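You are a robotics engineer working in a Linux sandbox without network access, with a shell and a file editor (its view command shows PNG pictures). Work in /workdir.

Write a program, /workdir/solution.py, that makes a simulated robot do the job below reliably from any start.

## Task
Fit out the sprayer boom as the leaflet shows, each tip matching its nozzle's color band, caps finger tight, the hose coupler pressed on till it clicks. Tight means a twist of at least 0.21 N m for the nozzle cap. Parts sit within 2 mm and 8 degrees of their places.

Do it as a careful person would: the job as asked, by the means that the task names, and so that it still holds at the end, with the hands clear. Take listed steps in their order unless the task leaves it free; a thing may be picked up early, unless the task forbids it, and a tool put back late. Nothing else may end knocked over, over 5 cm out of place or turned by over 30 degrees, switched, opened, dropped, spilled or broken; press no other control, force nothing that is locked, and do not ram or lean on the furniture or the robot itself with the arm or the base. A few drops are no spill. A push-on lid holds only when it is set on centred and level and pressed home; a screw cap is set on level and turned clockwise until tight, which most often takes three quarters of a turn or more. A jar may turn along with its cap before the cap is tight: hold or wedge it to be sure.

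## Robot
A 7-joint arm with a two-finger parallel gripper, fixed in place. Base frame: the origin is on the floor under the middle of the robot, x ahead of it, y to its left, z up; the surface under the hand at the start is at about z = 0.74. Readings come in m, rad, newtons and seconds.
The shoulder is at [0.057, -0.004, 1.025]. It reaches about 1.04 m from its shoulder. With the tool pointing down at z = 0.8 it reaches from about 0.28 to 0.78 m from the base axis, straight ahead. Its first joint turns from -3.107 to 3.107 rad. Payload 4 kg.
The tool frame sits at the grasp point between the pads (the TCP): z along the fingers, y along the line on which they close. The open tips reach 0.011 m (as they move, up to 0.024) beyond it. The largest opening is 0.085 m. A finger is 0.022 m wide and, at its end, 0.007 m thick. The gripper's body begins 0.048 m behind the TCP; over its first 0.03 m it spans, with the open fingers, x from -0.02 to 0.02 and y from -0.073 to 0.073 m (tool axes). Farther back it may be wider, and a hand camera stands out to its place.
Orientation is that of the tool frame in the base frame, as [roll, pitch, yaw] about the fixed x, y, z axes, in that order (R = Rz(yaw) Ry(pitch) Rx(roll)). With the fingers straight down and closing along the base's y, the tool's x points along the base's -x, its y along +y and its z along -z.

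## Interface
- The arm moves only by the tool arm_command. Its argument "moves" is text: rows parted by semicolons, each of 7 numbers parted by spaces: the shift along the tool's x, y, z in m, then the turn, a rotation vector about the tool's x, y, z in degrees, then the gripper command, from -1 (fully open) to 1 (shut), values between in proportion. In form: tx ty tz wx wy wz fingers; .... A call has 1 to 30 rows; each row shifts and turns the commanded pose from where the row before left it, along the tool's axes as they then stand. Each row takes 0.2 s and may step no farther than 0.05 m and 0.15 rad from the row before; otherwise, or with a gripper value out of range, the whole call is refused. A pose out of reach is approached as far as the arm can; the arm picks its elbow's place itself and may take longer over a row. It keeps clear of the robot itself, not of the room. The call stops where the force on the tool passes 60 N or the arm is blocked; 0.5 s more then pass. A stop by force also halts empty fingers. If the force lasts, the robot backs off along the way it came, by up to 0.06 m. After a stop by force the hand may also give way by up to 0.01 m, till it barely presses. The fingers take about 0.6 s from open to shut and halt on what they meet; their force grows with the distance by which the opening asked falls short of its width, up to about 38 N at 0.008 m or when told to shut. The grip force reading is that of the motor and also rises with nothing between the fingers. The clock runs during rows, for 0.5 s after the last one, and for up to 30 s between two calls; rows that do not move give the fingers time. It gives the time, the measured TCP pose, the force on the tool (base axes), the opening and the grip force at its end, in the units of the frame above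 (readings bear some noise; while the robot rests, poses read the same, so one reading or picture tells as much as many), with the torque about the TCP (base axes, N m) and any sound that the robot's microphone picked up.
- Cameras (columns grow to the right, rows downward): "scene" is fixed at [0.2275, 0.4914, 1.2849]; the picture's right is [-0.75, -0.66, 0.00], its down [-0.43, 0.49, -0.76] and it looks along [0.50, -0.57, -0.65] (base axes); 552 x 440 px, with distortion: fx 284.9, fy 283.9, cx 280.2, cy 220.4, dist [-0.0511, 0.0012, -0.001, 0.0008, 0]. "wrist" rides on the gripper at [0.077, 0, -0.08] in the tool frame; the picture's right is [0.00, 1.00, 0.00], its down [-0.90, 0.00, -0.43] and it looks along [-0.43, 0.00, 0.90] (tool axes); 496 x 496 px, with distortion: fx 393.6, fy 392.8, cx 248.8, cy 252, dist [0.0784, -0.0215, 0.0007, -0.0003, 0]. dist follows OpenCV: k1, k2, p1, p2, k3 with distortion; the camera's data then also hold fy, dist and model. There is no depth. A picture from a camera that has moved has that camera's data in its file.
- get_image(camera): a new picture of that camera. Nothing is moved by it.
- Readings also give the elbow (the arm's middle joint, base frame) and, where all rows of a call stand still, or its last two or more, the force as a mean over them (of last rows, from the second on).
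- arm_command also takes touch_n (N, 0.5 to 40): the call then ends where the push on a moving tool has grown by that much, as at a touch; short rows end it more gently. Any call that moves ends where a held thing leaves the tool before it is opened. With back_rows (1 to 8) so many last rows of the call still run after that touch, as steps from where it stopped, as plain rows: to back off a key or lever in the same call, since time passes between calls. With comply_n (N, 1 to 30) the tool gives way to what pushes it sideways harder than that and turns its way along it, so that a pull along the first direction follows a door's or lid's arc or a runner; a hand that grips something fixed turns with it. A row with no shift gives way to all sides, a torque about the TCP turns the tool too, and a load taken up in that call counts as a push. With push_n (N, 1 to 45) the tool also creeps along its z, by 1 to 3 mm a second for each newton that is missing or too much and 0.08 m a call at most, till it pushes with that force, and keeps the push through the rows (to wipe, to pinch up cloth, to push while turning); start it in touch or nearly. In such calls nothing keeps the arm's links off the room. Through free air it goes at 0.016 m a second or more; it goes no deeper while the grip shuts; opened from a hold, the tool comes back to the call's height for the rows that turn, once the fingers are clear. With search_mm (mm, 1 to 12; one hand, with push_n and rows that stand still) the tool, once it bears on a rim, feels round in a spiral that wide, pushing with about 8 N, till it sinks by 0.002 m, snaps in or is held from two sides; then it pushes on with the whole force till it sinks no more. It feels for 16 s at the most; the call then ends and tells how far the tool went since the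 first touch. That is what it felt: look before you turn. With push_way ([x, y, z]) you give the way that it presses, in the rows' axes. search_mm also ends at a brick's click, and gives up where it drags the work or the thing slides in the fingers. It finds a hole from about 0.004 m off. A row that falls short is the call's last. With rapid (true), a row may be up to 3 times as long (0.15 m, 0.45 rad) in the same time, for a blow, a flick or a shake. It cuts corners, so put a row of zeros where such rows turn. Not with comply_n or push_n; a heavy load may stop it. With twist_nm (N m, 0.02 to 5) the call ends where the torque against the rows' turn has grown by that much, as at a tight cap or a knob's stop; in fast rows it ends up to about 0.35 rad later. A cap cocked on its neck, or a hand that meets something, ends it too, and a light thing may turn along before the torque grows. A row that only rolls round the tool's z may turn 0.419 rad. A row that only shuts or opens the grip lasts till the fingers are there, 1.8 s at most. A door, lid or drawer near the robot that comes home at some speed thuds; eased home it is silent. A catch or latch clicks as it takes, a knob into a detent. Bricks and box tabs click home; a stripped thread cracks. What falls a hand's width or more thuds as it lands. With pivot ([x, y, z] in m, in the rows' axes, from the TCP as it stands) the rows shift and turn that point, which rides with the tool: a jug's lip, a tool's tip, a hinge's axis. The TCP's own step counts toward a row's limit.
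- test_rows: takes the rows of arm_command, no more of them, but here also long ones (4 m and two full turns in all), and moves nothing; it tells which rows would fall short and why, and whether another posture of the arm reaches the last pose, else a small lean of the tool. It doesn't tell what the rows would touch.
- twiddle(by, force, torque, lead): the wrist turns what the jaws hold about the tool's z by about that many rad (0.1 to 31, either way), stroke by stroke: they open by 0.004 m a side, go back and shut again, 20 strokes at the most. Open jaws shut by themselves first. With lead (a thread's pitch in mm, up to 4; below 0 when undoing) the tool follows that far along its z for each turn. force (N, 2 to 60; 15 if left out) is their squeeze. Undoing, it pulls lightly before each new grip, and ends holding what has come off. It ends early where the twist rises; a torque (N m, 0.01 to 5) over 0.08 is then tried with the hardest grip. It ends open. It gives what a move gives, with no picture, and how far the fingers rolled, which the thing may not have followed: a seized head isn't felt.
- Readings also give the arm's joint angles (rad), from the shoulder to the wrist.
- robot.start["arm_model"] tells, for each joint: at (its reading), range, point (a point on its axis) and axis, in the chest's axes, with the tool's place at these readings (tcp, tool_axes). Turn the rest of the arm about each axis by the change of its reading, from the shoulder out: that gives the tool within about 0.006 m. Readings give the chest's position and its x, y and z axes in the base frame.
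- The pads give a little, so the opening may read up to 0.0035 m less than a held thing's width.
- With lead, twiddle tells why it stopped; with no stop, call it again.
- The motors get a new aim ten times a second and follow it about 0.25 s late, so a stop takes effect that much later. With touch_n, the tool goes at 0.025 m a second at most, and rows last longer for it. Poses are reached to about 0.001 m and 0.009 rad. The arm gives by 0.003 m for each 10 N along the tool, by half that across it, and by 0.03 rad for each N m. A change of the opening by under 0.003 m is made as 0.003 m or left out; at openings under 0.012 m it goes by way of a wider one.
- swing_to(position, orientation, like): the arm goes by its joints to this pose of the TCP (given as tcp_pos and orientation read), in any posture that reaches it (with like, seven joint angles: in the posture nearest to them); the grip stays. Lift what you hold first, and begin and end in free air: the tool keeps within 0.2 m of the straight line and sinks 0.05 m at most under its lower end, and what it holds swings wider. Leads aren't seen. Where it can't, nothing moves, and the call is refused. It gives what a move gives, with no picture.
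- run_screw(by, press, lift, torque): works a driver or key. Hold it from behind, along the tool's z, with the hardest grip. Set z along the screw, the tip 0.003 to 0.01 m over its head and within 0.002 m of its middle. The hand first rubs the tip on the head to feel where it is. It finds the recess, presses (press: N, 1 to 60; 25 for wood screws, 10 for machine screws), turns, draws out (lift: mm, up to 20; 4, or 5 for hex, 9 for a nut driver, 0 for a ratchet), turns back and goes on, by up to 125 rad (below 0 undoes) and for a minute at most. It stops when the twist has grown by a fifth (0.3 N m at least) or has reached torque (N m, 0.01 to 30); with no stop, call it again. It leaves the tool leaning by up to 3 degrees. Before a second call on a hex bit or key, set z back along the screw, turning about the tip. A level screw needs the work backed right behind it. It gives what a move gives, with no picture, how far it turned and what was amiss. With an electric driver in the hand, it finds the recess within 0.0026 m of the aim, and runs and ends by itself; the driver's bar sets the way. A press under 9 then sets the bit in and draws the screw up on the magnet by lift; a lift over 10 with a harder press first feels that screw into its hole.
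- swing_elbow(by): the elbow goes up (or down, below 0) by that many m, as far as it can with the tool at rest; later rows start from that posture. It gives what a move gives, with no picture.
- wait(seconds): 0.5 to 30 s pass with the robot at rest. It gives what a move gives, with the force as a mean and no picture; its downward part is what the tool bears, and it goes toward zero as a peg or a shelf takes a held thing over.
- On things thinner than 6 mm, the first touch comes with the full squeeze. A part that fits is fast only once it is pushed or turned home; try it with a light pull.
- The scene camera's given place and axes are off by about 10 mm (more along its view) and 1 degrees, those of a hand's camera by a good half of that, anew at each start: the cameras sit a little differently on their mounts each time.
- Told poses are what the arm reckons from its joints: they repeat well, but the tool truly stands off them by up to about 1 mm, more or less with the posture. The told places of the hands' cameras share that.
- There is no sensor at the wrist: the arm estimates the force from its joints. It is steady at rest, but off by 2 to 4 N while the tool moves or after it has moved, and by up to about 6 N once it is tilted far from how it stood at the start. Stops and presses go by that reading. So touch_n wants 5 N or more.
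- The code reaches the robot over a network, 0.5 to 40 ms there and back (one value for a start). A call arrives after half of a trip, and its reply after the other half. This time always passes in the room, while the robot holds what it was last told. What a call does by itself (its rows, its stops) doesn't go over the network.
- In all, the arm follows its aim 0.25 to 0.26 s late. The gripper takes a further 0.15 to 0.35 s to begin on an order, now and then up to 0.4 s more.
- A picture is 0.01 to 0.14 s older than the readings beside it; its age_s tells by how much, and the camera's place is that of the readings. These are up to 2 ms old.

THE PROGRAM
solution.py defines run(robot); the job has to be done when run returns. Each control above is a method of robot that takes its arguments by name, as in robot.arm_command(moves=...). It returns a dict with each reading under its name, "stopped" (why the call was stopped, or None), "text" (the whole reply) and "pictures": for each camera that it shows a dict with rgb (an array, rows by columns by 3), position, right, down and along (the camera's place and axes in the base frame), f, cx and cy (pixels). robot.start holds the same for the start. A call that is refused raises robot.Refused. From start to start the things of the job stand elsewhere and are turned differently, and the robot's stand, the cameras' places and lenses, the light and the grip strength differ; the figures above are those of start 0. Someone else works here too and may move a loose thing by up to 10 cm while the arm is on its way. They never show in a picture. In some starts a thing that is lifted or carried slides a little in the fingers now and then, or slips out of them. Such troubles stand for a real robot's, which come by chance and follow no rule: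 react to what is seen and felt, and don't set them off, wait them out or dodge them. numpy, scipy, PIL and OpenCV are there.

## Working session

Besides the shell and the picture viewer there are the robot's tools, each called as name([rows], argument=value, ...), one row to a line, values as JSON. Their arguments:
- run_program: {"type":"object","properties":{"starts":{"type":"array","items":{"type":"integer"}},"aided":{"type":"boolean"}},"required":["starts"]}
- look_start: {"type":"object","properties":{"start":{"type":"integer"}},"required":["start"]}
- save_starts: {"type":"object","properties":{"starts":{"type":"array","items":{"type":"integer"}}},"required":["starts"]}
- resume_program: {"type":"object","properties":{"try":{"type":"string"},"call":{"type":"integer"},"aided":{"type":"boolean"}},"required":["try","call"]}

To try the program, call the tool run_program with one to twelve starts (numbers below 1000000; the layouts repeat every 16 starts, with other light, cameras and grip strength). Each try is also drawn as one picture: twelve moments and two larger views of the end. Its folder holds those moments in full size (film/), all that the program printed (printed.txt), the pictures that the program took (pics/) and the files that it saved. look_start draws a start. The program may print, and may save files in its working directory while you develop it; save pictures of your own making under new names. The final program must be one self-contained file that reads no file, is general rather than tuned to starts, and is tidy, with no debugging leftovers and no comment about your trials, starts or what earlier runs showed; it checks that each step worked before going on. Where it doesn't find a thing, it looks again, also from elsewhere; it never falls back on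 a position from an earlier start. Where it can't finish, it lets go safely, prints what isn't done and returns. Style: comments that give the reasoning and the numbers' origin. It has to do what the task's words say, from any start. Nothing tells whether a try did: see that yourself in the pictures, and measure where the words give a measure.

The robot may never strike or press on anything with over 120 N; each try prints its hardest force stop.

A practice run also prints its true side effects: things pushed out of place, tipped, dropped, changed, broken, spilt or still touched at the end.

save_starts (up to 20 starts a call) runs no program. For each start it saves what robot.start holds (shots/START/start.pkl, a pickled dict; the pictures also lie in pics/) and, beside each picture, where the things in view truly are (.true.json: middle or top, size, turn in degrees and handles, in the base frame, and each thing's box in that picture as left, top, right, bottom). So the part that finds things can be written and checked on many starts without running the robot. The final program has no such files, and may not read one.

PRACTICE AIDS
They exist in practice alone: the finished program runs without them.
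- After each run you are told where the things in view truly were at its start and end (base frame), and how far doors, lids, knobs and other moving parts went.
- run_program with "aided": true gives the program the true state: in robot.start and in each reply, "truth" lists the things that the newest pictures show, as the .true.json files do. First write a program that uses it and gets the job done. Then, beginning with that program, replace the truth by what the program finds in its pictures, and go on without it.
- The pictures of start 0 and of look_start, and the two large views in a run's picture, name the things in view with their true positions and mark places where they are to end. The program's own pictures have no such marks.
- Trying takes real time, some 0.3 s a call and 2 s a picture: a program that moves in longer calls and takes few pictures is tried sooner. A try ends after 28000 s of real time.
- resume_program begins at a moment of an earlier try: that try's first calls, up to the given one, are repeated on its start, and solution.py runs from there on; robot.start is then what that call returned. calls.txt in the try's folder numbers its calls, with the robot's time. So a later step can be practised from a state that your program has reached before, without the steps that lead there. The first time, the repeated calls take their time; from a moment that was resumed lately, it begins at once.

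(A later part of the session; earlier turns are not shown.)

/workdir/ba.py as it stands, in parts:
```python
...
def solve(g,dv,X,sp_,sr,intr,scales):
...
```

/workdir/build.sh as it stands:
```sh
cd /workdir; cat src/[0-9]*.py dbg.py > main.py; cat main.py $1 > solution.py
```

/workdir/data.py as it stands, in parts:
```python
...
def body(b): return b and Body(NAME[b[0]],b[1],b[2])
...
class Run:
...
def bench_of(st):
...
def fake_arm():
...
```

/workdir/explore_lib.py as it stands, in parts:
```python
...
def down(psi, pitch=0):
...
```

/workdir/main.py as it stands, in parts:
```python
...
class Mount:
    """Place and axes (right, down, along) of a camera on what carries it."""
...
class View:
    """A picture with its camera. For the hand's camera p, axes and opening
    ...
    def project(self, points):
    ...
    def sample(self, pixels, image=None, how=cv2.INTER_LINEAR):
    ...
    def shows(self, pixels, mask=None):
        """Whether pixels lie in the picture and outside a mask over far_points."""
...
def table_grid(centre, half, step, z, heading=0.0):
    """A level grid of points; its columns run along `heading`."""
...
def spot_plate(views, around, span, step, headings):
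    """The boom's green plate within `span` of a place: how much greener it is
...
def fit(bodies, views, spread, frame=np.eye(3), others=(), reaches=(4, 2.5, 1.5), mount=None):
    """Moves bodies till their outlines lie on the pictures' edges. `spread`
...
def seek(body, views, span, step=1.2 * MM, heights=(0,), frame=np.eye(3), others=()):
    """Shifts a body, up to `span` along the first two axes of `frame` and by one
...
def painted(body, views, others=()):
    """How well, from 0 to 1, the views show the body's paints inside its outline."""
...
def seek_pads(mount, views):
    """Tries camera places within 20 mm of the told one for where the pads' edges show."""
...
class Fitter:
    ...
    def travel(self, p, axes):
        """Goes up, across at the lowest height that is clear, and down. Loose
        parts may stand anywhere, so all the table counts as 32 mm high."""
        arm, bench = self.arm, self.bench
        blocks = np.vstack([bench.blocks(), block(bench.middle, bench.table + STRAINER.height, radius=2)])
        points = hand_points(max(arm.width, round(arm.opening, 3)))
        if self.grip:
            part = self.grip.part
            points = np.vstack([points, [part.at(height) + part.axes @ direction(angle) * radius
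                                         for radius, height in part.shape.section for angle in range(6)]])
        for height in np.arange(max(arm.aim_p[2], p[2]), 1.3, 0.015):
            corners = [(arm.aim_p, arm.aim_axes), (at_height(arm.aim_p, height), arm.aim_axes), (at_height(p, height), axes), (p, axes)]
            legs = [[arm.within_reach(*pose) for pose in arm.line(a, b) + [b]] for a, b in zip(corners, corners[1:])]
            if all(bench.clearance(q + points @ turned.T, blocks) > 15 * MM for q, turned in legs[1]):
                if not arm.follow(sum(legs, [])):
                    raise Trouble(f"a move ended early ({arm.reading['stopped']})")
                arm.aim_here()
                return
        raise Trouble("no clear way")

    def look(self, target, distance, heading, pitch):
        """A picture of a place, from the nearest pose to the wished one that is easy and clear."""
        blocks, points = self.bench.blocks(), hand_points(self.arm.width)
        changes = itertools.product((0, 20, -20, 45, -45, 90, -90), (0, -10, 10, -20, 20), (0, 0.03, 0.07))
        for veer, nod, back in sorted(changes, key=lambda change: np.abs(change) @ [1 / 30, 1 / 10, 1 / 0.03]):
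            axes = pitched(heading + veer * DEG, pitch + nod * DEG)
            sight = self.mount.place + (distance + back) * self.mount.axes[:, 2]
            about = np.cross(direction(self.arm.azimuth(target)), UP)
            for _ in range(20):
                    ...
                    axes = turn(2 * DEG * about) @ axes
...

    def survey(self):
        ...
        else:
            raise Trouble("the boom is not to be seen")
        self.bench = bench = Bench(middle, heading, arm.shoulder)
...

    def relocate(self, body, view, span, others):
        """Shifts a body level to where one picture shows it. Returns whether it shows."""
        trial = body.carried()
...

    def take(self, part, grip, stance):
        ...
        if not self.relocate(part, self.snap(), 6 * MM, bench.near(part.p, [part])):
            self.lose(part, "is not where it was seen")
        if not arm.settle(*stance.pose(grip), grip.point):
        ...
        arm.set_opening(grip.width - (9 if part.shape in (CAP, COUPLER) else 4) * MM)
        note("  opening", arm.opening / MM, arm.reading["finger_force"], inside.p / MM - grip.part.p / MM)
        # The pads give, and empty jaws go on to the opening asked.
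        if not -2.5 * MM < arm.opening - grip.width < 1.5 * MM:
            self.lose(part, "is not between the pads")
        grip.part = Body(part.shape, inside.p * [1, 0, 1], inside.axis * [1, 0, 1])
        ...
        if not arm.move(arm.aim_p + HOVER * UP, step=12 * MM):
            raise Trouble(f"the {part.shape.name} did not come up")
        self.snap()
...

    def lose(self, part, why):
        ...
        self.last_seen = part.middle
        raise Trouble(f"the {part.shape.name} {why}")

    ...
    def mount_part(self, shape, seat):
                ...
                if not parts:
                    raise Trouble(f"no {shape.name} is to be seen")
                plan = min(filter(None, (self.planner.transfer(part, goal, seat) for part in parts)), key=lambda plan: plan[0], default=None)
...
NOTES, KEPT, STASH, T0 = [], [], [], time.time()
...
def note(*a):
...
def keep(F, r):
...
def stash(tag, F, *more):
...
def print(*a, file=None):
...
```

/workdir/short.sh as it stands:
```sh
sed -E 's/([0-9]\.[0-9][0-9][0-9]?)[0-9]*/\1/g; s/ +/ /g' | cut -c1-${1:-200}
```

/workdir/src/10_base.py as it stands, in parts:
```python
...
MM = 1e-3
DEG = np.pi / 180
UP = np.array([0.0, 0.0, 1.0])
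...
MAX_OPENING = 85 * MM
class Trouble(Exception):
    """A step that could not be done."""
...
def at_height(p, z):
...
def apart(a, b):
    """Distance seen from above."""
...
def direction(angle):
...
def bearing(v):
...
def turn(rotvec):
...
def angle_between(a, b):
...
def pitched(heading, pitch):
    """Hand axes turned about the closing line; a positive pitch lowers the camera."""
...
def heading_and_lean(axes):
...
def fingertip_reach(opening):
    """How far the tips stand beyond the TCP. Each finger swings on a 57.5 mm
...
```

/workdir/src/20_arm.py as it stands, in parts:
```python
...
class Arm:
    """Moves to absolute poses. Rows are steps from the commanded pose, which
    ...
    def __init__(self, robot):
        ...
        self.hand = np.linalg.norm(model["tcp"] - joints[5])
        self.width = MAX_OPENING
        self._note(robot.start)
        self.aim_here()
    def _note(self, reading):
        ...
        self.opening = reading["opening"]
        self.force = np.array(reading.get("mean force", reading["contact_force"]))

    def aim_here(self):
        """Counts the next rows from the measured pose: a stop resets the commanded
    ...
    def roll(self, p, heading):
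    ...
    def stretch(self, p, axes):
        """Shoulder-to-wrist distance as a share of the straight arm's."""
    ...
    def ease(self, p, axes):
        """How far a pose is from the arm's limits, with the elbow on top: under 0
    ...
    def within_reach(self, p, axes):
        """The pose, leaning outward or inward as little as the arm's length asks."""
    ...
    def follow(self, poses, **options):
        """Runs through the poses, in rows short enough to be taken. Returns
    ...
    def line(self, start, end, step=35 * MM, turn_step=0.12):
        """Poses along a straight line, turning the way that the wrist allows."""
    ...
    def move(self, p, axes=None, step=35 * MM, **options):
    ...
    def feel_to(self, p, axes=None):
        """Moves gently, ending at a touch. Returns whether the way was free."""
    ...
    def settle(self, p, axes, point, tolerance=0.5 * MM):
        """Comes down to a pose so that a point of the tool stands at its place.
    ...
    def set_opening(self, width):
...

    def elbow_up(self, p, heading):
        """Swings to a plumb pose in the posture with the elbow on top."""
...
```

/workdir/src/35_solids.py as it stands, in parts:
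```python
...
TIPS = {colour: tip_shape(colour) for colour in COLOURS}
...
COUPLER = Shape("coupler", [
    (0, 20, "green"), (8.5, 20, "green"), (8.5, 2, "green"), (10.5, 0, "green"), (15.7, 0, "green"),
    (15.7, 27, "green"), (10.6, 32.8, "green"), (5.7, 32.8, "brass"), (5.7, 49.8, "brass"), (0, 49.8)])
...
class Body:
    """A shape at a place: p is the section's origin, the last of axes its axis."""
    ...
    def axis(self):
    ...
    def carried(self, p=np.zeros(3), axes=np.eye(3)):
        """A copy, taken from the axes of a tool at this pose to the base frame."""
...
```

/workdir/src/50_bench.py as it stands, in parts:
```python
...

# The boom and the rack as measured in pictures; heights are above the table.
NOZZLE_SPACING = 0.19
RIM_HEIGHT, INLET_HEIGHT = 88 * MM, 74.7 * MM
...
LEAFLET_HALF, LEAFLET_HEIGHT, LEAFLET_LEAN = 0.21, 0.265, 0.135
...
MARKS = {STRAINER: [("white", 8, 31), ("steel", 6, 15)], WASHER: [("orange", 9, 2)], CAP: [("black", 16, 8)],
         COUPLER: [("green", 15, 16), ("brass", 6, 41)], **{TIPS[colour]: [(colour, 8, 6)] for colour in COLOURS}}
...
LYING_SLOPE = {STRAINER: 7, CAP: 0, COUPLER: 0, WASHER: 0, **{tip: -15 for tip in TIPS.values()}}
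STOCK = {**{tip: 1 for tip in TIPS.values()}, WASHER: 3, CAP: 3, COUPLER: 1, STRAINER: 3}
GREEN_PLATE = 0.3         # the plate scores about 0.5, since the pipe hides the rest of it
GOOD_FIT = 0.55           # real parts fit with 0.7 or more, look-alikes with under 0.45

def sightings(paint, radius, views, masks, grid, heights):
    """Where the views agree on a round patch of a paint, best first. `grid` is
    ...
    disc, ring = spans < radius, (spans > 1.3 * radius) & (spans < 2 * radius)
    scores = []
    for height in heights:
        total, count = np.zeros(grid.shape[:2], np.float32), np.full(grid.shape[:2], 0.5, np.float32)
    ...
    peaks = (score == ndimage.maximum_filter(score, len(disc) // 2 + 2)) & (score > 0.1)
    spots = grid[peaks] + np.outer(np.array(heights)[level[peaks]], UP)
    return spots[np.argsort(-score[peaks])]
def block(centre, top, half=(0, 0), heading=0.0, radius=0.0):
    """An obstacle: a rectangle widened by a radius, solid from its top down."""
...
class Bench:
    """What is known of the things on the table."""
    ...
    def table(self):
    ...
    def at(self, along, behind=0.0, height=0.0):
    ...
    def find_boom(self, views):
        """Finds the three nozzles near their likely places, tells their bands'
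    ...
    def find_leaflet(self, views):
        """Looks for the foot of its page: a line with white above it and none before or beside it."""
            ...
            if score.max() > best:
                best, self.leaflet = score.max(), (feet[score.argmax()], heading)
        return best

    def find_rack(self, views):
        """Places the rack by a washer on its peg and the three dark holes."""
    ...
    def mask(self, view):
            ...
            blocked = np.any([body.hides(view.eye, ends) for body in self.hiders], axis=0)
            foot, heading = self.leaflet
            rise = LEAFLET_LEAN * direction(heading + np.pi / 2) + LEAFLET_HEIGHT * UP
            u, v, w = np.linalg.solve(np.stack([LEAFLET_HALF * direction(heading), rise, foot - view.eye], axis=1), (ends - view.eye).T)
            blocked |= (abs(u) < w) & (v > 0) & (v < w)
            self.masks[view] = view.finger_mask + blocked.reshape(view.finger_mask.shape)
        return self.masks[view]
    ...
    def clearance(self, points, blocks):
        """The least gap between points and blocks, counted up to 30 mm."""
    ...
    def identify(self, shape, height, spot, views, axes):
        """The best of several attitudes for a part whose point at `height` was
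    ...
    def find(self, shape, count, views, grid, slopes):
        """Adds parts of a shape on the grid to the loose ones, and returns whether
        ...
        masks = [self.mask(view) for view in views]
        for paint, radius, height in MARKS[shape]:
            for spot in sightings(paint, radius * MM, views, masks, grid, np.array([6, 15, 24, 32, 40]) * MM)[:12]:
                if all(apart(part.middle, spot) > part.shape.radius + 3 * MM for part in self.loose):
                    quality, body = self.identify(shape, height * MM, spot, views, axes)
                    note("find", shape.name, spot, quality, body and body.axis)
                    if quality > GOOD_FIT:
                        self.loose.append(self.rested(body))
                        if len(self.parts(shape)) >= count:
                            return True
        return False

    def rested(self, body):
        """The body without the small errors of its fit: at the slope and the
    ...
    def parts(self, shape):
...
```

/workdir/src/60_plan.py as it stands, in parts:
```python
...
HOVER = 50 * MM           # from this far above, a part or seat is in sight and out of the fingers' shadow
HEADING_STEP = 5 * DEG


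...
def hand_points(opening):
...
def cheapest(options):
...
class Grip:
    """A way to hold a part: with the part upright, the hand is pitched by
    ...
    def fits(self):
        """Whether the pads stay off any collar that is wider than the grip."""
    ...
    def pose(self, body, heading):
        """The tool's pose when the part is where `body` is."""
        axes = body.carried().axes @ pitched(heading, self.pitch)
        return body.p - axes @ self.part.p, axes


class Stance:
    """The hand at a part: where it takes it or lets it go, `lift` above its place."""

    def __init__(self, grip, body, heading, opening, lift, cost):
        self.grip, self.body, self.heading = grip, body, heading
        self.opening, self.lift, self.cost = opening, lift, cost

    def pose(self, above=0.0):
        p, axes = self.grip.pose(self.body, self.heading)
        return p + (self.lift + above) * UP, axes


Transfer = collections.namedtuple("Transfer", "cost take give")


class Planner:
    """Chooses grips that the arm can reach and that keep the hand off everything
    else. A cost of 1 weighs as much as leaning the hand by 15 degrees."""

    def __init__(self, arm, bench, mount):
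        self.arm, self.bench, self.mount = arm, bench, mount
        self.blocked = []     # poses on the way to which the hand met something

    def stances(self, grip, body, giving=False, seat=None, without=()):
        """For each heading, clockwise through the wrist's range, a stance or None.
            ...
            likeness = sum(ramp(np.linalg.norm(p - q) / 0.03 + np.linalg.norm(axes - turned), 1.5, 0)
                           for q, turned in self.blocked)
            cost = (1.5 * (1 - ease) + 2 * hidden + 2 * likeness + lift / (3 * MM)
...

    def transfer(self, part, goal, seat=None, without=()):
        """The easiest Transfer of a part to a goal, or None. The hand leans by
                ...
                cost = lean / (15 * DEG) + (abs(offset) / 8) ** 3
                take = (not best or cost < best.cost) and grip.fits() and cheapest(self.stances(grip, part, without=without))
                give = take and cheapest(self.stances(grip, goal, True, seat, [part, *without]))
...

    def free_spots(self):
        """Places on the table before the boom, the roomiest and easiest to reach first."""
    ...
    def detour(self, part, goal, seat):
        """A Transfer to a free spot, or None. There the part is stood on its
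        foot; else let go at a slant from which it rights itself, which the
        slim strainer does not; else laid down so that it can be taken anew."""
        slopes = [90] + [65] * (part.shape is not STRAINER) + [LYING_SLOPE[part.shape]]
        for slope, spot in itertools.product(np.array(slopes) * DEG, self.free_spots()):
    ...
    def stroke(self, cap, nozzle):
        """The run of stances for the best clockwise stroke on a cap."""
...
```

```bash
cd /workdir && cat > src/65_scout.py <<'E'


# ----------------------------------------------------------------- looking

WOOD = np.array([0.72, 0.62, 0.485])      # the table's colour, by which the pictures are balanced


class Scout:
    """Moves the hand about the bench and finds things with its camera."""

    def __init__(self, robot):
        self.robot, self.arm = robot, Arm(robot)
        self.mount = Mount.told(robot.start["pictures"]["wrist"], self.arm.p, self.arm.axes)
        self.bench = None
        self.grip = None      # set while a part is held

    def snap(self):
        reading = self.robot.get_image(camera="wrist")
        keep(self, reading)
        return View(reading["pictures"]["wrist"], self.mount, self.arm.p, self.arm.axes, self.arm.opening)

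    def travel(self, p, axes):
        """Goes up, across at the lowest height that is clear, and down. Loose
        parts may stand anywhere, so all the table counts as a strainer high."""
        arm, bench = self.arm, self.bench
        blocks = np.vstack([bench.blocks(), block(bench.middle, bench.table + STRAINER.height, radius=2)])
        points = hand_points(max(arm.width, round(arm.opening, 3)))
        if self.grip:
            part = self.grip.part
            points = np.vstack([points, [part.at(height) + part.axes @ direction(angle) * radius
                                         for radius, height in part.shape.section for angle in range(6)]])
        for height in np.arange(max(arm.aim_p[2], p[2]), 1.3, 0.015):
            corners = [(arm.aim_p, arm.aim_axes), (at_height(arm.aim_p, height), arm.aim_axes),
                       (at_height(p, height), axes), (p, axes)]
            legs = [[arm.within_reach(*pose) for pose in arm.line(a, b) + [b]] for a, b in zip(corners, corners[1:])]
            if all(bench.clearance(q + points @ turned.T, blocks) > 15 * MM for q, turned in legs[1]):
                if not arm.follow(sum(legs, [])):
                    raise Trouble(f"a move ended early ({arm.reading['stopped']})")
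                arm.aim_here()
                return
        raise Trouble("there is no clear way")

    def look(self, target, distance, heading, pitch):
        """A picture of a place, from the nearest pose to the wished one that is
        easy and clear; None if there is no such pose."""
        arm = self.arm
        blocks, points = self.bench.blocks(), hand_points(arm.width)
        outward = turn(2 * DEG * np.cross(direction(arm.azimuth(target)), UP))
        changes = itertools.product((0, 20, -20, 45, -45, 90, -90), (0, -10, 10, -20, 20), (0, 0.03, 0.07))
        for veer, nod, back in sorted(changes, key=lambda change: np.abs(change) @ [1 / 30, 1 / 10, 1 / 0.03]):
            axes = pitched(heading + veer * DEG, pitch + nod * DEG)
            sight = self.mount.place + (distance + back) * self.mount.axes[:, 2]
            for _ in range(20):
                if arm.stretch(target - axes @ sight, axes) > 0.95:
                    axes = outward @ axes
            p = target - axes @ sight
            if arm.ease(p, axes) > 0.3 and self.bench.clearance(p + points @ axes.T, blocks) > 18 * MM:
                self.travel(p, axes)
                return self.snap()
        return None

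    def tour(self, sights, distance, pitch, opening=70 * MM):
        """Pictures of several (target, heading) pairs."""
        self.arm.width = opening
        return list(filter(None, (self.look(target, distance, heading, pitch) for target, heading in sights)))

    def look_round(self, target, distance, pitch):
        azimuth = self.arm.azimuth(target)
        return self.tour([(target, azimuth + veer * DEG) for veer in (-110, 0, 110)], distance, pitch)

    def face_boom(self):
        """Finds the boom's plate in the scene picture and swings the arm toward it."""
        arm = self.arm
        arm.move(at_height(arm.p, 1.1))
        for aside in (0, 0.7, -0.7, 0):       # the arm itself may hide the plate
            picture = self.robot.get_image(camera="scene")["pictures"]["scene"]
            view = View(picture, Mount.told(picture))
            score, middle, heading = spot_plate([view], arm.shoulder, 0.95, 5 * MM, np.arange(0, 180, 3) * DEG)
            azimuth = arm.azimuth(middle) if score > GREEN_PLATE else aside
            arm.elbow_up(at_height(arm.shoulder + 0.4 * direction(azimuth), 1.08), azimuth)
            if score > GREEN_PLATE:
                return middle, heading
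        raise Trouble("the boom is not to be seen")

    def measure_boom(self, veer):
        """Looks over the bench, then closely at the boom, with the hand turned
        by `veer`. Returns the pictures if they showed the boom and the pads,
        by which the hand's camera is corrected."""
        middle, heading = self.face_boom()
        self.bench = bench = Bench(middle, heading, self.arm.shoulder)
        ahead = bearing(bench.outward) + veer
        far = self.tour([(bench.at(along, 0.03), ahead) for along in np.linspace(-0.35, 0.35, 6)], 0.32, -25 * DEG)
        near = self.tour([(bench.at(along, -0.17), ahead - 2 * along) for along in np.linspace(0.36, -0.36, 7)], 0.3, 0)
        if not near:
            return []
        # Most of what the pictures show above the fingers is wood.
        self.mount.gains = WOOD / np.median([view.rgb[:300:4, ::4] for view in far + near], axis=(0, 1, 2))
        _, middle, heading = spot_plate(far + near, middle, 0.08, 2.5 * MM, heading + np.arange(-8, 8.1, 0.5) * DEG)
        self.bench = bench = Bench(middle, heading, self.arm.shoulder)
        bench.find_leaflet(far + near)
        rounds = ((-110, (-0.9, 0, 0.9)), (0, (0.75, -0.75)), (110, (-0.9, 0, 0.9)))
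        close = self.tour([(bench.at(along * NOZZLE_SPACING, 0, RIM_HEIGHT - 0.02), ahead + side * DEG)
                           for side, alongs in rounds for along in alongs], 0.2, 10 * DEG, opening=50 * MM)
        pad_views = near[1::2] + close[::3]
        seek_pads(self.mount, pad_views)
        pads = fit([], pad_views, [0] * 6, reaches=(5, 3, 2, 1.5), mount=self.mount)
        note("pads", pads)
        if pads < GOOD_FIT or not bench.find_boom(close):
            return []
        bench.find_leaflet(far + near)
        return far + near + close

    def survey(self):
        """Finds the boom, the leaflet, the rack and the parts."""
        told = self.mount
        for veer in (0, 20, -20):
            self.mount = Mount(told.place, told.axes)
            views = self.measure_boom(veer * DEG)
            if views:
                for shape, count in STOCK.items():
                    self.bench.find(shape, count, views, self.bench.grid(), [90, 0] if shape is COUPLER else [90])
                stash("survey", self)
                return
        raise Trouble("the nozzles are not to be seen")

    def search(self, shape, place):
        """Looks for one more part of a shape: round a place (a part is moved by
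        up to 0.1 m), farther round it (a part may roll), then all over the bench."""
        bench = self.bench
        count = len(bench.parts(shape)) + 1
        place = at_height(place, bench.table)
        azimuth, ahead = self.arm.azimuth(place), bearing(bench.outward)
        ring = [(place + 0.14 * direction(azimuth + k * 60 * DEG), azimuth) for k in range(6)]
        rows = [(bench.at(side * along, behind), ahead + side * 50 * DEG)
                for side, behind in ((1, 0.05), (-1, -0.12), (1, -0.26)) for along in np.linspace(-0.45, 0.45, 7)]
        views = self.look_round(place, 0.27, -10 * DEG)
        for sights, span in (([], 0.16), (ring, 0.3), (rows, None)):
            views += self.tour(sights, 0.27, -10 * DEG)
            grid = table_grid(place, (span, span), 3 * MM, bench.table) if span else bench.grid()
            # First as it rests on a flat top, then as it may lean on something.
            for slopes in [[90, -90, LYING_SLOPE[shape]]] + [range(-70, 71, 20)] * bool(sights):
                if bench.find(shape, count, views, grid, slopes):
                    stash("found", self, bench.loose[-1])
                    return
E
cat > src/70_job.py <<'E'


# --------------------------------------------------------------------- job

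# Heights of a part's foot over the rim of its nozzle or the top of the inlet:
# where it is centred, still clear of the seat; where it is set on; where it is home.
Heights = collections.namedtuple("Heights", "clear set_on home")
HEIGHTS = {shape: Heights(*np.array(heights) * MM) for shape, heights in {
    STRAINER: (-24.5, -27, -38), WASHER: (0.8, -1.7, -6), CAP: (2, -8, -12.3), COUPLER: (3, -17, -19),
    **{tip: (0.5, -2.2, -2.2) for tip in TIPS.values()}}.items()}
THREAD_PITCH = 1.5 * MM   # a cap sinks by 4.3 mm in three turns
TIGHT = 0.4               # N m: the 0.21 asked, with room for the error of the reading
PRESS = 54                # N: over the 45 that a push fit may take, under the arm's stop at 60
STILL_HELD = 0.36         # a part fits with 0.4 or more where it was gripped, with less once it has slid
MOST_TRIES = 10


class Step:
    """A part to be put on a seat."""

    def __init__(self, shape, seat):
        self.shape, self.seat, self.heights = shape, seat, HEIGHTS[shape]
        self.part = Body(shape, seat.at(self.heights.home))
        self.stance = None    # set while a part may be on the seat
        self.tries = 0

    def __str__(self):
        return f"the {self.shape.name} on the {self.seat.shape.name}"


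class Fitter(Scout):
    """Puts the parts on the boom, checks each, and mends what went wrong."""

    def __init__(self, robot):
        super().__init__(robot)
        self.planner = None
        self.steps = []
        self.lost = {}        # for a shape, where a part of it was last known to be

    # ---- taking and letting go

    @property
    def held(self):
        return self.grip.part.carried(self.arm.p, self.arm.axes)

    def relocate(self, body, view, span, others):
        """Shifts a body level to where one picture shows it. Returns whether it shows."""
        trial = body.carried()
        seek(trial, [view], span, others=others)
        quality = fit([trial], [view], [2, 2, 0, 0, 0, 5 * body.lying], others=others) * painted(trial, [view], others)
        note("  relocate", len(KEPT) - 1, body.shape.name, quality, (trial.p - body.p) / MM)
        if quality > GOOD_FIT:
            body.p, body.axes = trial.p, trial.axes
        return quality > GOOD_FIT

    def take(self, stance):
        arm, bench, grip, part = self.arm, self.bench, stance.grip, stance.body
        arm.width = stance.opening
        self.travel(*stance.pose(HOVER))
        if not self.relocate(part, self.snap(), 6 * MM, bench.near(part.p, [part])):
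            self.planner.failed.append(stance.pose())
            self.miss(part, "is not where it was seen")
        if not arm.settle(*stance.pose(), grip.point):
            self.planner.failed.append(stance.pose())
            raise Trouble(f"the fingers met something on the way to the {part.shape.name}")
        inside = part.carried(-arm.axes.T @ arm.p, arm.axes.T)
        # About 20 N hold a light part; what is turned or pressed needs the full 38 N.
        arm.set_opening(grip.width - (9 if part.shape in (CAP, COUPLER) else 4) * MM)
        note("  opening", arm.opening / MM, arm.reading["finger_force"], inside.p / MM - grip.part.p / MM)
        # The pads give, and empty jaws go on to the opening asked.
        if not -2.5 * MM < arm.opening - grip.width < 1.5 * MM:
            arm.set_opening(stance.opening)
            self.planner.failed.append(stance.pose())
            self.miss(part, "is not between the pads")
        # Shutting has centred the part between the pads.
        grip.part = Body(part.shape, inside.p * [1, 0, 1], inside.axis * [1, 0, 1])
        self.grip = grip
        bench.loose.remove(part)
        if not self.rise():
            raise Trouble(f"the {part.shape.name} did not come up")

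    def miss(self, part, why):
        self.bench.loose = [other for other in self.bench.loose if other is not part]
        self.lost[part.shape] = part.middle
        raise Trouble(f"the {part.shape.name} {why}")

    def rise(self):
        arm = self.arm
        return arm.move(*arm.within_reach(arm.aim_p + HOVER * UP, arm.aim_axes), step=12 * MM)

    def let_go(self, opening):
        self.arm.set_opening(opening)
        self.grip = None
        self.rise()

    def set_aside(self, transfer):
        take, give = transfer.take, transfer.give
        note(" detour", take.grip.pitch / DEG, take.grip.point[0], take.cost, give.cost, give.body.p, give.body.axis)
        self.take(take)
        self.travel(*give.pose(HOVER))
        self.arm.feel_to(*give.pose())
        self.let_go(give.opening)
        self.bench.loose.append(give.body if give.body.axis[2] < 0.7 else Body(give.body.shape, at_height(give.body.p, self.bench.table)))

    def put_down(self):
        """Stands the held part on a free spot, by feel, since its place in the fingers is in doubt."""
        arm, shape = self.arm, self.grip.part.shape
        stance = cheapest(stance for spot in self.planner.free_spots()
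                          for stance in self.planner.stances(self.grip, Body(shape, spot), giving=True))
        with contextlib.suppress(Trouble):
            if stance:
                self.travel(*stance.pose(HOVER))
        if arm.holds():
            arm.feel_to(at_height(arm.aim_p, self.bench.table))

    def free_hand(self, step):
        """After a mishap: puts down what is held, or notes where it fell."""
        arm = self.arm
        if self.grip:
            if arm.holds():
                self.put_down()
            self.lost[step.shape] = self.held.middle
            if apart(self.held.middle, step.seat.p) > 0.04:
                step.stance = None
        self.let_go(arm.opening + 10 * MM if self.grip else arm.width)

    # ---- fitting

    def fetch(self, step):
        """Takes a part for a step, and returns the stance in which it is to be set on."""
        bench, shape, seat = self.bench, step.shape, step.seat
        if shape in self.lost or not bench.parts(shape):
            self.search(shape, self.lost.pop(shape, seat.p))
        if not bench.parts(shape):
            step.tries += MOST_TRIES // 3       # a few searches of the whole bench are enough
            raise Trouble(f"no {shape.name} is to be seen")
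        goal = Body(shape, seat.at(step.heights.set_on))
        for _ in range(3):    # a part that is upside down takes two quarter turns
            # Only a long part is held surely enough to go straight from lying to its seat.
            ready = [part for part in bench.parts(shape) if shape in (STRAINER, COUPLER) or part.axis[2] > 0.99]
            transfer = cheapest(self.planner.transfer(part, goal, seat) for part in ready)
            if transfer:
                note(f"{step}", "cost", transfer.cost, "pitch", round(transfer.take.grip.pitch / DEG), "off", transfer.take.grip.point[0], transfer.take.body.p, transfer.take.cost, transfer.give.cost, "lift", transfer.give.lift / MM)
                self.take(transfer.take)
                return transfer.give
            detour = cheapest(self.planner.detour(part, goal, seat) for part in bench.parts(shape))
            if not detour:
                break
            self.set_aside(detour)
        return self.miss(bench.parts(shape)[0], "lies where it cannot be taken")

    def set_on(self, step):
        """Carries the held part over its seat, checks both from there, centres
        the part and lowers it by feel."""
        arm, stance, seat = self.arm, step.stance, step.seat
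        self.travel(*stance.pose(HOVER))
        view, part, seen = self.snap(), self.held, seat.carried()
        stash("over", self, seat)
        quality = fit([part], [view], [1, 1, 0, 0, 0, 0], frame=arm.axes)
        note("  held", quality, (part.p - self.held.p) @ arm.axes / MM)
        # If a part never looks right against this background, feeling has to do.
        if step.tries <= MOST_TRIES // 2 and (quality < STILL_HELD or np.linalg.norm(part.p - self.held.p) > 1.5 * MM):
            raise Trouble(f"the {step.shape.name} has slid in the fingers")
        self.relocate(seen, view, 0, [part, *self.bench.fitted_on(seat)])
        if apart(seen.p, seat.p) < 1.5 * MM:
            stance.body.p = at_height(seen.p, stance.body.p[2])
        way = step.heights.clear - step.heights.set_on
        # Cap and coupler are pushed on lightly; the others would be shifted in the pads.
        push = 3 * MM if step.shape in (CAP, COUPLER) else 0.3 * MM
        centred = arm.settle(*stance.pose(way), self.grip.point, 0.25 * MM)
        if centred:
            arm.move(arm.aim_p - (way + push) * UP, step=way / 5, touch_n=12)
        note("  set", centred, (self.held.p - stance.body.p - stance.lift * UP) / MM, arm.force)
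        if not (centred and arm.holds() and self.held.p[2] < stance.body.p[2] + stance.lift + 4 * MM):
            if step.shape is CAP:
                self.bench.fitted.remove(self.bench.fitted_on(seat)[-1])        # the tip is checked anew
            raise Trouble(f"the {step.shape.name} did not go onto its seat")

    def sits(self, step, views):
        """Whether the pictures show the part level and at home."""
        part = step.part.carried()
        quality = fit([part], views, [1, 1, 0, 0, 0, 0], others=[step.seat, *self.bench.fitted_on(step.seat)])
        note("  sits", len(KEPT) - 1, len(views), quality, (part.p - step.part.p) / MM)
        stash("seated", self, step.seat, step.part)
        return quality > GOOD_FIT and apart(part.p, step.part.p) < 1.5 * MM

    def clear_seat(self, step):
        """Shuts the fingers over a seat. That pushes a part on the rim into the
        bore, or catches one that stands askew, which is then taken off."""
        arm, stance = self.arm, step.stance
        step.stance = None
        arm.width = stance.grip.width + 25 * MM
        self.travel(*stance.pose(HOVER))
        arm.settle(*stance.pose(0.8 * MM), stance.grip.point)
        # For cap and coupler the pads are beside the seat, which they must not grip.
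        arm.set_opening(stance.grip.width - 5 * MM if step.shape in (CAP, COUPLER) else 0)
        note("  fish", arm.opening / MM)
        if arm.holds() and arm.move(arm.aim_p + 10 * MM * UP, step=2 * MM, touch_n=15):
            self.grip = stance.grip
            raise Trouble(f"the {step.shape.name} stood askew")
        self.let_go(stance.opening)

    def check_seated(self, step):
        """For a strainer, washer or tip, which drop home by their weight."""
        self.travel(*step.stance.pose(HOVER))
        if self.sits(step, [self.snap()]) or self.sits(step, self.look_round(step.seat.p, 0.17, -10 * DEG)):
            return
        self.clear_seat(step)
        # Nothing stands over the rim now: a part that shows in the bore is in.
        views = self.look_round(step.seat.p, 0.17, -10 * DEG)
        note("  painted", painted(step.part, views, [step.seat]))
        if painted(step.part, views, [step.seat]) < 0.7:
            self.miss(step.part, "is not in its nozzle")

    def twist(self, run):
        """Turns the cap along a run of stances, and goes back with open fingers.
        Returns the turns made and whether the torque ended them."""
        arm, cap = self.arm, run[0].body
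        start, opening = arm.roll(cap.p, heading_and_lean(arm.axes)[0]), arm.width
        arm.set_opening(run[0].grip.width - 12 * MM)
        # The hand bears down by 1 mm, about 3 N, and follows the thread.
        arm.follow([stance.pose((stance.heading - run[0].heading) / (2 * np.pi) * THREAD_PITCH - MM)
                    for stance in run], twist_nm=TIGHT)
        stopped = "torque" in (arm.reading["stopped"] or "")
        angle = start - arm.roll(cap.p, heading_and_lean(arm.axes)[0])
        arm.set_opening(opening)
        cap.p[2] -= angle / (2 * np.pi) * THREAD_PITCH
        arm.follow([stance.pose() for stance in run[min(int(abs(angle) / HEADING_STEP), len(run) - 1)::-1]])
        return angle / (2 * np.pi), stopped

    def tighten(self, step):
        """Screws the cap down till the torque stops two strokes in a row."""
        arm = self.arm
        run = self.planner.stroke(step.stance.body.carried(), step.seat)
        note("  stroke", run[0].grip.pitch / DEG, len(run))
        opening = arm.width = min(stance.opening for stance in run)
        self.travel(*run[0].pose(HOVER))
        arm.settle(*run[0].pose(), run[0].grip.point)
        arm.set_opening(run[0].grip.width - 5 * MM)
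        found = abs(arm.opening - run[0].grip.width) < 2.5 * MM
        arm.set_opening(opening)
        turns, stops = 0.0, 0
        while found and stops < 2 and turns < 5:
            turned, stopped = self.twist(run)
            turns, stops = turns + turned, (stops + 1) * stopped
            note("  turns", turns, stops)
            found = stopped or turned > 0.05
        if stops == 2 and turns > 2:
            self.rise()
            return
        # Tight a whole turn early, the cap is cocked: it is backed off before it is taken away.
        if stops:
            arm.follow([stance.pose() for stance in run])
            for _ in range(int((turns + 0.3) * 2 * np.pi / HEADING_STEP / (len(run) - 1)) + 1):
                self.twist(run[::-1])
        self.rise()
        self.clear_seat(step)
        self.miss(step.part, "is not on its nozzle")

    def press_home(self, step):
        """Presses the coupler straight down till it clicks."""
        arm = self.arm
        if not self.grip:
            self.clear_seat(step)
            self.miss(step.part, "is not on the inlet")
        for _ in range(16):
            if not arm.clicked:
                arm.bear(PRESS)
                note("  press", (self.held.p - step.part.p) / MM, arm.force, arm.reading.get("heard"))
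        for _ in range(8):
            arm.bear(0)
        note("  eased", (self.held.p - step.part.p) / MM, arm.force, arm.reading.get("heard"))
        if not arm.clicked:
            raise Trouble("the coupler did not click")
        self.let_go(step.stance.opening)

    def do(self, step):
        if not step.stance:
            step.stance = self.fetch(step)
            self.arm.clicked = False
            self.set_on(step)
            if step.shape is not COUPLER:
                self.let_go(step.stance.opening)
        {CAP: self.tighten, COUPLER: self.press_home}.get(step.shape, self.check_seated)(step)
        self.lost.pop(step.shape, None)
        self.bench.fitted.append(step.part)

    def undone(self):
        return [step for step in self.steps if step.part not in self.bench.fitted]

    def fit_out(self):
        self.survey()
        self.planner = Planner(self.arm, self.bench, self.mount)
        # The leaflet's order: the red nozzle, then the other two together, then the coupler.
        self.steps = [Step(shape or TIPS[colour], self.bench.nozzles[colour])
                      for colours in (["red"], ["blue", "yellow"])
                      for shape in (STRAINER, WASHER, None, CAP) for colour in colours]
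        self.steps.append(Step(COUPLER, self.bench.inlet))
        while self.undone():
            step = self.undone()[0]
            step.tries += 1
            try:
                self.do(step)
            except Trouble as trouble:
                note("TROUBLE", trouble)
                self.free_hand(step)
                if step.tries >= MOST_TRIES:
                    raise
                print(f"Trying again, since {trouble}.")


def run(robot):
    fitter = Fitter(robot)
    try:
        fitter.fit_out()
        print("The boom is fitted out.")
    except (Trouble, robot.Refused) as trouble:
        print(f"Giving up, since {trouble}. Not done: {', '.join(map(str, fitter.undone())) or 'the whole job'}.")
    fitter.rise()
E
python - <<'E'
def sub(f,a,b,n=1):
    s=open(f).read();assert s.count(a)>=1,(f,a);open(f,'w').write(s.replace(a,b) if n==0 else s.replace(a,b,n))
sub('/workdir/src/60_plan.py','self.blocked = []     # poses on the way to which the hand met something','self.failed = []      # poses from which a part could not be taken')
sub('/workdir/src/60_plan.py','self.blocked)','self.failed)')
f='/workdir/src/20_arm.py'
sub(f,'''        self.width = MAX_OPENING
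''','''        self.width = MAX_OPENING      # the opening asked
        self.clicked = False
''')
sub(f,'''reading["contact_force"]))
''','''reading["contact_force"]))
        self.clicked |= any(sound in (reading.get("heard") or "") for sound in ("snap", "click"))
''')
sub(f,'''    def elbow_up(''','''    def holds(self):
        """Empty jaws go on to the opening asked."""
        return self.opening > self.width + 1.2 * MM

    def bear(self, force):
        """Steps toward pressing straight down with a force. The arm gives by at
        least 0.15 mm for each newton, so the step never goes too far."""
        self.move(self.aim_p + (self.force - force * UP) * 0.15 * MM)

    def elbow_up(''')
f='/workdir/src/50_bench.py'
sub(f,'''                        self.loose.append(self.rested(body))
                        if len(self.parts(shape)) >= count:
                            return True
        return False
''','''                        self.loose.append(self.rested(body))
        if shape is WASHER and not self.rack:
            self.find_rack(views)
        return len(self.parts(shape)) >= count
''')
sub(f,'''        for paint, radius, height in MARKS[shape]:
            for spot in sightings(paint, radius * MM, views, masks, grid, np.array([6, 15, 24, 32, 40]) * MM)[:12]:
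                if all(''','''        spots = ((height * MM, spot) for paint, radius, height in MARKS[shape]
                 for spot in sightings(paint, radius * MM, views, masks, grid)[:12])
        for height, spot in spots:
            if len(self.parts(shape)) >= count:
                break
            if all(''')
s=open(f).read()
s=s.replace('''                    quality, body = self.identify(shape, height * MM, spot, views, axes)
                    note("find", shape.name, spot, quality, body and body.axis)
                    if quality > GOOD_FIT:
                        self.loose''','''                quality, body = self.identify(shape, height, spot, views, axes)
                note("find", shape.name, spot, quality, body and body.axis)
                if quality > GOOD_FIT:
                    self.loose''')
s=s.replace('def sightings(paint, radius, views, masks, grid, heights):','def sightings(paint, radius, views, masks, grid):').replace('''    scores = []
    for height in heights:''','''    heights, scores = np.array([6, 15, 24, 32, 40]) * MM, []
    for height in heights:''').replace('np.array(heights)[level[peaks]]','heights[level[peaks]]')
s=s.replace('''            foot, heading = self.leaflet
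            rise = LEAFLET_LEAN * direction(heading + np.pi / 2) + LEAFLET_HEIGHT * UP
            u, v, w = np.linalg.solve(np.stack([LEAFLET_HALF * direction(heading), rise, foot - view.eye], axis=1), (ends - view.eye).T)
            blocked |= (abs(u) < w) & (v > 0) & (v < w)
''','''            if self.leaflet:
                foot, heading = self.leaflet
                page = [LEAFLET_HALF * direction(heading),
                        LEAFLET_LEAN * direction(heading + np.pi / 2) + LEAFLET_HEIGHT * UP]
                u, v, w = np.linalg.solve(np.stack([*page, foot - view.eye], axis=1), (ends - view.eye).T)
                blocked |= (abs(u) < w) & (v > 0) & (v < w)
''').replace('''(feet[score.argmax()], heading)
        return best
''','''(feet[score.argmax()], heading)
        note("leaflet", best)
''')
s+='''
    def fitted_on(self, seat):
        return [part for part in self.fitted if apart(part.p, seat.p) < 0.01]
'''
open(f,'w').write(s)
E
sh build.sh && cat > t3.py <<'E'
from data import *
arm=fake_arm()
def d(t): return f"{t.take.grip.pitch/DEG:.0f}/{t.take.grip.point[0]*1e3:.0f} {t.take.cost:.1f} {t.give.cost:.1f}"
def go(name):
    r=Run(name);B=bench_of(r.stash[0]);P=Planner(arm,B,r.mount);o=[name];t0=time.time()
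    for part in B.loose:
        seat=B.inlet if part.shape is COUPLER else B.nozzles.get(part.shape.name.split()[0],B.nozzles['red'])
        goal=Body(part.shape,seat.at(HEIGHTS[part.shape].set_on))
        pl=P.transfer(part,goal,seat)
        if pl:
            if pl.cost>.5: o.append(f"{part.shape.name[:3]} "+d(pl))
        else:
            t=P.detour(part,goal,seat)
            if t: o.append(f"{part.shape.name[:3]} DET {d(t)} z{t.give.body.axis[2]:.1f}")
            else: o.append(part.shape.name[:3]+' NONE')
    for n in B.nozzles.values():
        run=P.stroke(Body(CAP,n.at(-.008)),n);o.append(f"S{run[0].grip.pitch/DEG:.0f}:{len(run)}")
    return ' | '.join(o)+f' t {time.time()-t0:.0f}'
if __name__=='__main__':
    from multiprocessing import Pool
    for x in Pool(2).imap(go,sys.argv[1:]): print(x)
E
OMP_NUM_THREADS=1 python t3.py 018_start0 018_start2 $(cd runs; ls -d 020*)
```

```text
018_start0 | cou DET 90/0 0.0 0.2 z0.0 | S-0:62 | S-10:61 | S-10:61 t 21
018_start2 | red -5/0 0.0 0.2 | was -5/0 0.0 0.3 | was -5/0 0.0 0.3 | was -5/0 0.0 0.3 | cou NONE | str -5/0 0.0 0.3 | str -5/0 0.0 0.3 | str -5/0 0.0 0.3 | S-0:63 | S-0:63 | S-0:62 t 46
020_start1 | red -25/-5 0.1 0.0 | yel -10/0 0.0 0.0 | was -20/0 0.0 0.9 | was -20/0 0.1 0.9 | was -20/0 0.0 0.9 | cap -25/-5 0.0 0.0 | cap -25/-5 0.0 0.0 | cap -25/-5 0.0 0.0 | cou 45/-5 0.2 0.2 | str -25/-5 0.0 0.7 | str -20/9 4.2 1.0 | str -25/-5 0.0 0.7 | S-0:62 | S-10:27 | S-28:21 t 84
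020_start3 | red -15/5 0.0 0.3 | yel -5/5 0.0 0.0 | was -15/5 0.0 0.6 | was -15/5 0.1 0.6 | was -15/5 0.1 0.6 | cap -15/0 0.1 0.4 | cap -15/0 0.0 0.4 | cap -15/0 0.0 0.4 | cou 55/0 0.0 1.6 | str -20/-5 0.4 0.6 | str -20/-5 0.0 0.6 | str -20/-5 0.0 0.6 | S-0:63 | S-10:35 | S-28:25 t 60
020_start4 | red -10/0 0.0 0.1 | blu -5/0 0.0 0.2 | was -10/0 0.1 0.3 | was -10/0 0.1 0.3 | was -10/0 0.1 0.3 | cap -10/0 0.0 0.0 | cap -10/0 0.0 0.0 | cap -10/0 0.1 0.0 | cou DET 58/0 0.1 0.2 z0.9 | str -10/5 0.1 0.6 | str -10/0 0.0 0.3 | str -10/0 0.0 0.3 | S-10:35 | S-0:62 | S-10:25 t 39
020_start5 | was -5/0 0.1 0.2 | was -5/0 0.1 0.2 | was -5/0 0.0 0.2 | cap 0/5 0.0 0.3 | cou 50/0 1.4 0.2 | S-0:62 | S-0:62 | S-0:62 t 10
020_start6 | red -10/0 0.0 0.0 | was -5/0 0.0 0.5 | was -5/5 0.0 0.3 | was -5/0 0.0 0.5 | cap -10/0 0.0 0.0 | cap -10/0 0.0 0.0 | cap -10/0 0.0 0.0 | cou 50/0 1.5 0.2 | str -10/0 0.0 0.3 | str -5/0 0.0 0.6 | str -5/5 0.0 0.3 | S-10:61 | S-0:63 | S-10:33 t 21
020_start7 | red -10/0 0.0 0.0 | was -10/0 0.1 0.3 | was -10/0 0.1 0.3 | was -10/0 0.1 0.3 | cap -10/0 0.0 0.0 | cap -10/0 0.0 0.0 | cap -10/0 0.0 0.0 | cou -55/0 0.2 0.1 | str -10/0 0.0 0.3 | str -20/-5 0.3 0.6 | str -10/0 0.0 0.3 | S-0:63 | S-0:63 | S-10:27 t 30
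020_start8 | red -15/0 0.0 0.0 | blu 5/0 0.2 0.0 | was -10/5 0.0 0.4 | was -10/5 0.0 0.4 | was -10/5 0.0 0.4 | cap -10/5 0.0 0.1 | cap -10/5 0.0 0.1 | cap -10/5 0.0 0.1 | cou -55/5 1.3 0.3 | str -10/0 0.0 0.7 | str -10/0 0.0 0.7 | str -10/8 0.1 0.4 | S-0:63 | S-0:63 | S-20:29 t 42
020_start9 | cou DET 63/0 0.5 0.2 z0.9 | S-0:62 | S-0:63 | S-0:62 t 6
```

```bash
cd /workdir && cat > sub.py <<'E'
def sub(f,a,b,n=1):
    f='/workdir/src/'+[x for x in __import__('os').listdir('/workdir/src') if x.startswith(f)][0]
    s=open(f).read();assert s.count(a)>=1,(f,a);open(f,'w').write(s.replace(a,b) if n==0 else s.replace(a,b,n))
def between(f,a,b,new):
    f='/workdir/src/'+[x for x in __import__('os').listdir('/workdir/src') if x.startswith(f)][0]
    s=open(f).read();i=s.index(a);j=s.index(b,i) if b else len(s);open(f,'w').write(s[:i]+new+s[j:])
E
python - <<'E'
from sub import *
between('60','                take = (not best','        return best','''                if grip.fits() and (not best or cost < best.cost):
                    give = cheapest(self.stances(grip, goal, True, seat, [part, *without]))
                    if give and (not best or cost + give.cost < best.cost):
                        take = cheapest(self.stances(grip, part, without=without))
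                        best = cheapest([best, take and Transfer(cost + take.cost + give.cost, take, give)])
''')
sub('60','''else let go at a slant from which it rights itself, which the
        slim strainer does not; else laid down so that it can be taken anew."""
        slopes = [90] + [65] * (part.shape is not STRAINER)''','''else, if it is squat, let go at a slant from which it rights
        itself; else laid down so that it can be taken anew."""
        slopes = [90] + [65] * (part.shape not in (STRAINER, COUPLER))''')
E
sh build.sh; grep -A8 "detour\|coupler ->" runs/018_start2/log.txt | grep "detour\|coupler ->" | sh short.sh; cat > t10.py <<'E'
from data import *
arm=fake_arm();r=Run('018_start2');B=bench_of(r.stash[0]);P=Planner(arm,B,r.mount);F=np.stack([direction(B.heading),B.outward,UP],1)
part=B.parts(COUPLER)[0];print((part.middle-B.middle)@F*1e3,part.axis@F)
for b in B.loose: print(b.shape.name,(b.middle-B.middle)@F*1e3) if apart(b.middle,part.middle)<.08 else 0
E
python t10.py
```

```text
[  7.81 -48.66  15.7 ] [0.91 0.42 0.  ]
coupler [  7.81 -48.66  15.7 ]
```

```bash
cd /workdir && python - <<'E'
from sub import *
sub('60','''        return body.p - axes @ self.part.p, axes

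''','''        return body.p - axes @ self.part.p, axes

    def shut_on(self, part):
        """Notes where the part truly is in tool axes; shutting centres it between the pads."""
        self.part = Body(part.shape, part.p * [1, 0, 1], part.axis * [1, 0, 1])


class EndGrip:
    """Holds a lying part by its two ends, where there is no room beside it."""

    def __init__(self, part, pitch, offset, side):
        self.width, self.pitch, self.side = part.shape.height, pitch, side
        self.point = np.array([offset, 0, fingertip_reach(self.width) - part.shape.radius / 2])
        axis = np.array([0, side, 0])
        self.part = Body(part.shape, self.point - self.width / 2 * axis, axis)

    def pose(self, body, _heading):
        axes = pitched(bearing(body.axis) + self.side * np.pi / 2, self.pitch)
        return body.middle - axes @ self.point, axes

    def shut_on(self, _part):
        """The part is only laid down again, which needs no more exact place."""

''')
between('60','    def transfer(','    def free_spots','''    def grips(self, part, goal):
        """The grips that serve both attitudes, with their costs. The hand leans
        by 55 degrees at most: beyond that its body meets the table."""
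        tilts = np.array([angle_between(UP, body.axis) for body in (part, goal)])
        for pitch, offset, side in itertools.product(np.arange(-55, 56, 5) * DEG, OFFSETS, (-1, 1)):
            cost = (abs(offset) / (8 * MM)) ** 3
            if np.all(abs(np.cos(tilts)) < 0.3) and abs(pitch) < 31 * DEG:
                yield 1 + cost + abs(pitch) / (15 * DEG), EndGrip(part, pitch, offset, side)
            pitch += tilts.mean()
            grip, lean = Grip(part, side * pitch, offset), abs(pitch - tilts).max()
            if pitch > -side * DEG and lean < 56 * DEG and grip.fits():
                yield cost + lean / (15 * DEG), grip

    def transfer(self, part, goal, seat=None, without=()):
        """The easiest Transfer of a part to a goal, or None."""
        best = None
        for cost, grip in sorted(self.grips(part, goal), key=lambda entry: entry[0]):
            if best and cost > best.cost:
                break
            give = cheapest(self.stances(grip, goal, True, seat, [part, *without]))
            if give and (not best or cost + give.cost < best.cost):
                take = cheapest(self.stances(grip, part, without=without))
                best = cheapest([best, take and Transfer(cost + take.cost + give.cost, take, give)])
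        return best

''')
sub('60','HEADING_STEP = 5 * DEG\n','OFFSETS = np.array([0, 5, -5, 7.5, -7.5, 9.3, -9.3]) * MM       # of a part from the middle of the 22 mm wide pads\nHEADING_STEP = 5 * DEG\n')
sub('70','''        # Shutting has centred the part between the pads.
        grip.part = Body(part.shape, inside.p * [1, 0, 1], inside.axis * [1, 0, 1])
''','''        grip.shut_on(inside)
''')
between('70','            if transfer:\n','        return self.miss(','''            cramped = transfer.take.cost if transfer else np.inf
            detour = cramped > 3 and cheapest(self.planner.detour(part, goal, seat) for part in bench.parts(shape))
            if detour and detour.take.cost < cramped - 2:
                self.set_aside(detour)
            elif transfer:
                note(f"{step}", "cost", transfer.cost, "pitch", round(transfer.take.grip.pitch / DEG), "off", transfer.take.grip.point[0], transfer.take.body.p, transfer.take.cost, transfer.give.cost, "lift", transfer.give.lift / MM)
                self.take(transfer.take)
                return transfer.give
            else:
                break
''')
E
sh build.sh; sed -i 's/for part in B.loose:/for part in B.parts(COUPLER):/' t3.py; OMP_NUM_THREADS=1 python t3.py 018_start0 018_start2 020_start4 020_start9
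cat > t10.py <<'E'
from data import *
ims=[]
for name in sys.argv[1:]:
    r=Run(name);B=bench_of(r.stash[0]);foot,h=B.leaflet
    u=np.linspace(-.22,.22,620);w=np.linspace(1.0,0,400)
    P=foot+u[None,:,None]*direction(h)+w[:,None,None]*(LEAFLET_LEAN*direction(h+np.pi/2)+LEAFLET_HEIGHT*UP)
    im=np.zeros((400,620,3));best=np.full((400,620),9.)
    for i in range(21):
        v=r.view(i);px=v.project(P);d=np.where(v.shows(px),np.linalg.norm(P-v.eye,axis=2),9);m=d<best;im[m]=v.sample(px)[m];best=np.minimum(best,d)
    ims.append(im.astype(np.uint8))
grid(ims,'v/a.png',2)
E
python t10.py 018_start0 020_start3 020_start6 020_start9
```

```text
018_start0 | cou DET 90/0 0.0 0.2 z0.0 | S-0:62 | S-10:61 | S-10:61 t 63
018_start2 | cou DET -5/0 2.0 0.0 z0.0 | S-0:63 | S-0:63 | S-0:62 t 70
020_start4 | cou DET 90/0 0.3 0.1 z0.0 | S-10:35 | S-0:62 | S-10:25 t 50
020_start9 | cou DET 90/0 0.1 0.2 z0.0 | S-0:62 | S-0:63 | S-0:62 t 62
```

View /workdir/v/a.png

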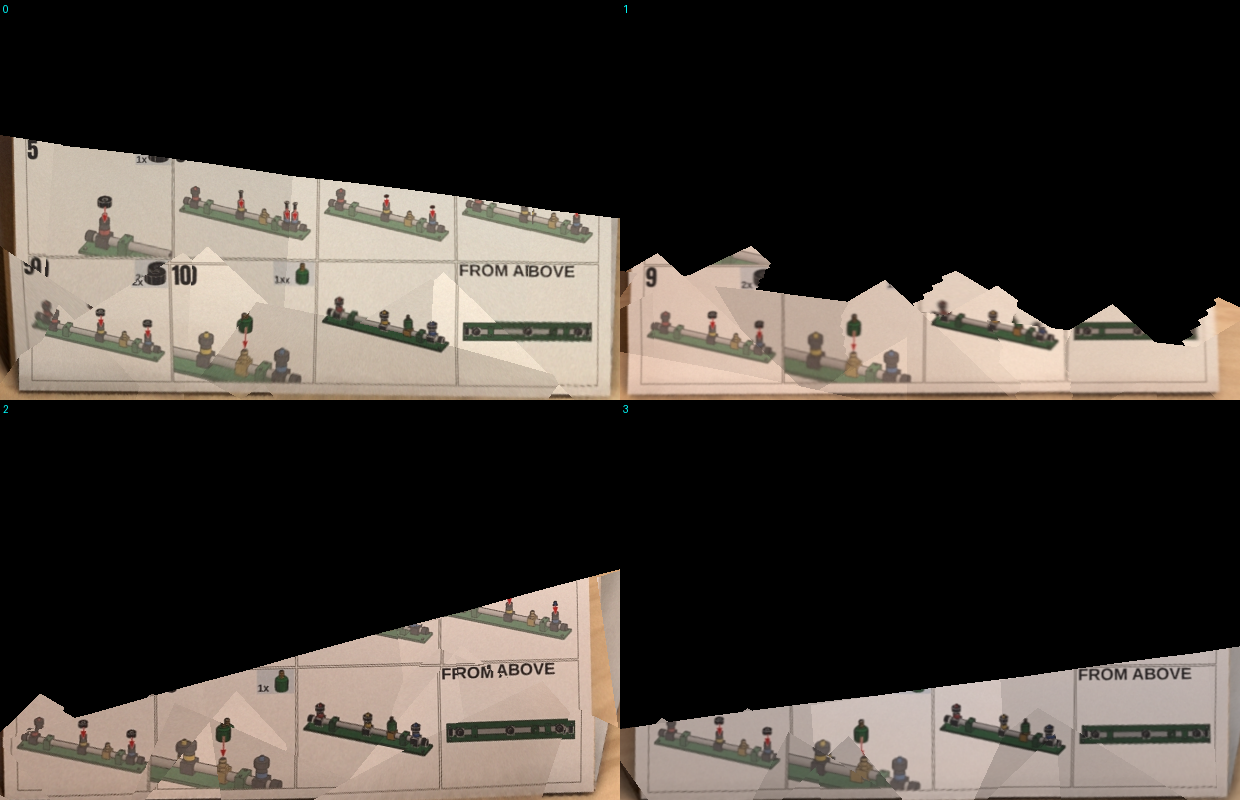

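```bash
cd /workdir && python - <<'E'
from sub import *
sub('60','''                break
            give = cheapest(self''','''                break
            if part.lying and not any(self.stances(grip, part, without=without)):       # quick to rule out
                continue
            give = cheapest(self''')
E
sh build.sh; OMP_NUM_THREADS=1 python t3.py 018_start0 018_start2
```

```text
018_start0 | cou DET 90/0 0.0 0.2 z0.0 | S-0:62 | S-10:61 | S-10:61 t 9
018_start2 | cou DET -5/0 2.0 0.0 z0.0 | S-0:63 | S-0:63 | S-0:62 t 23
```

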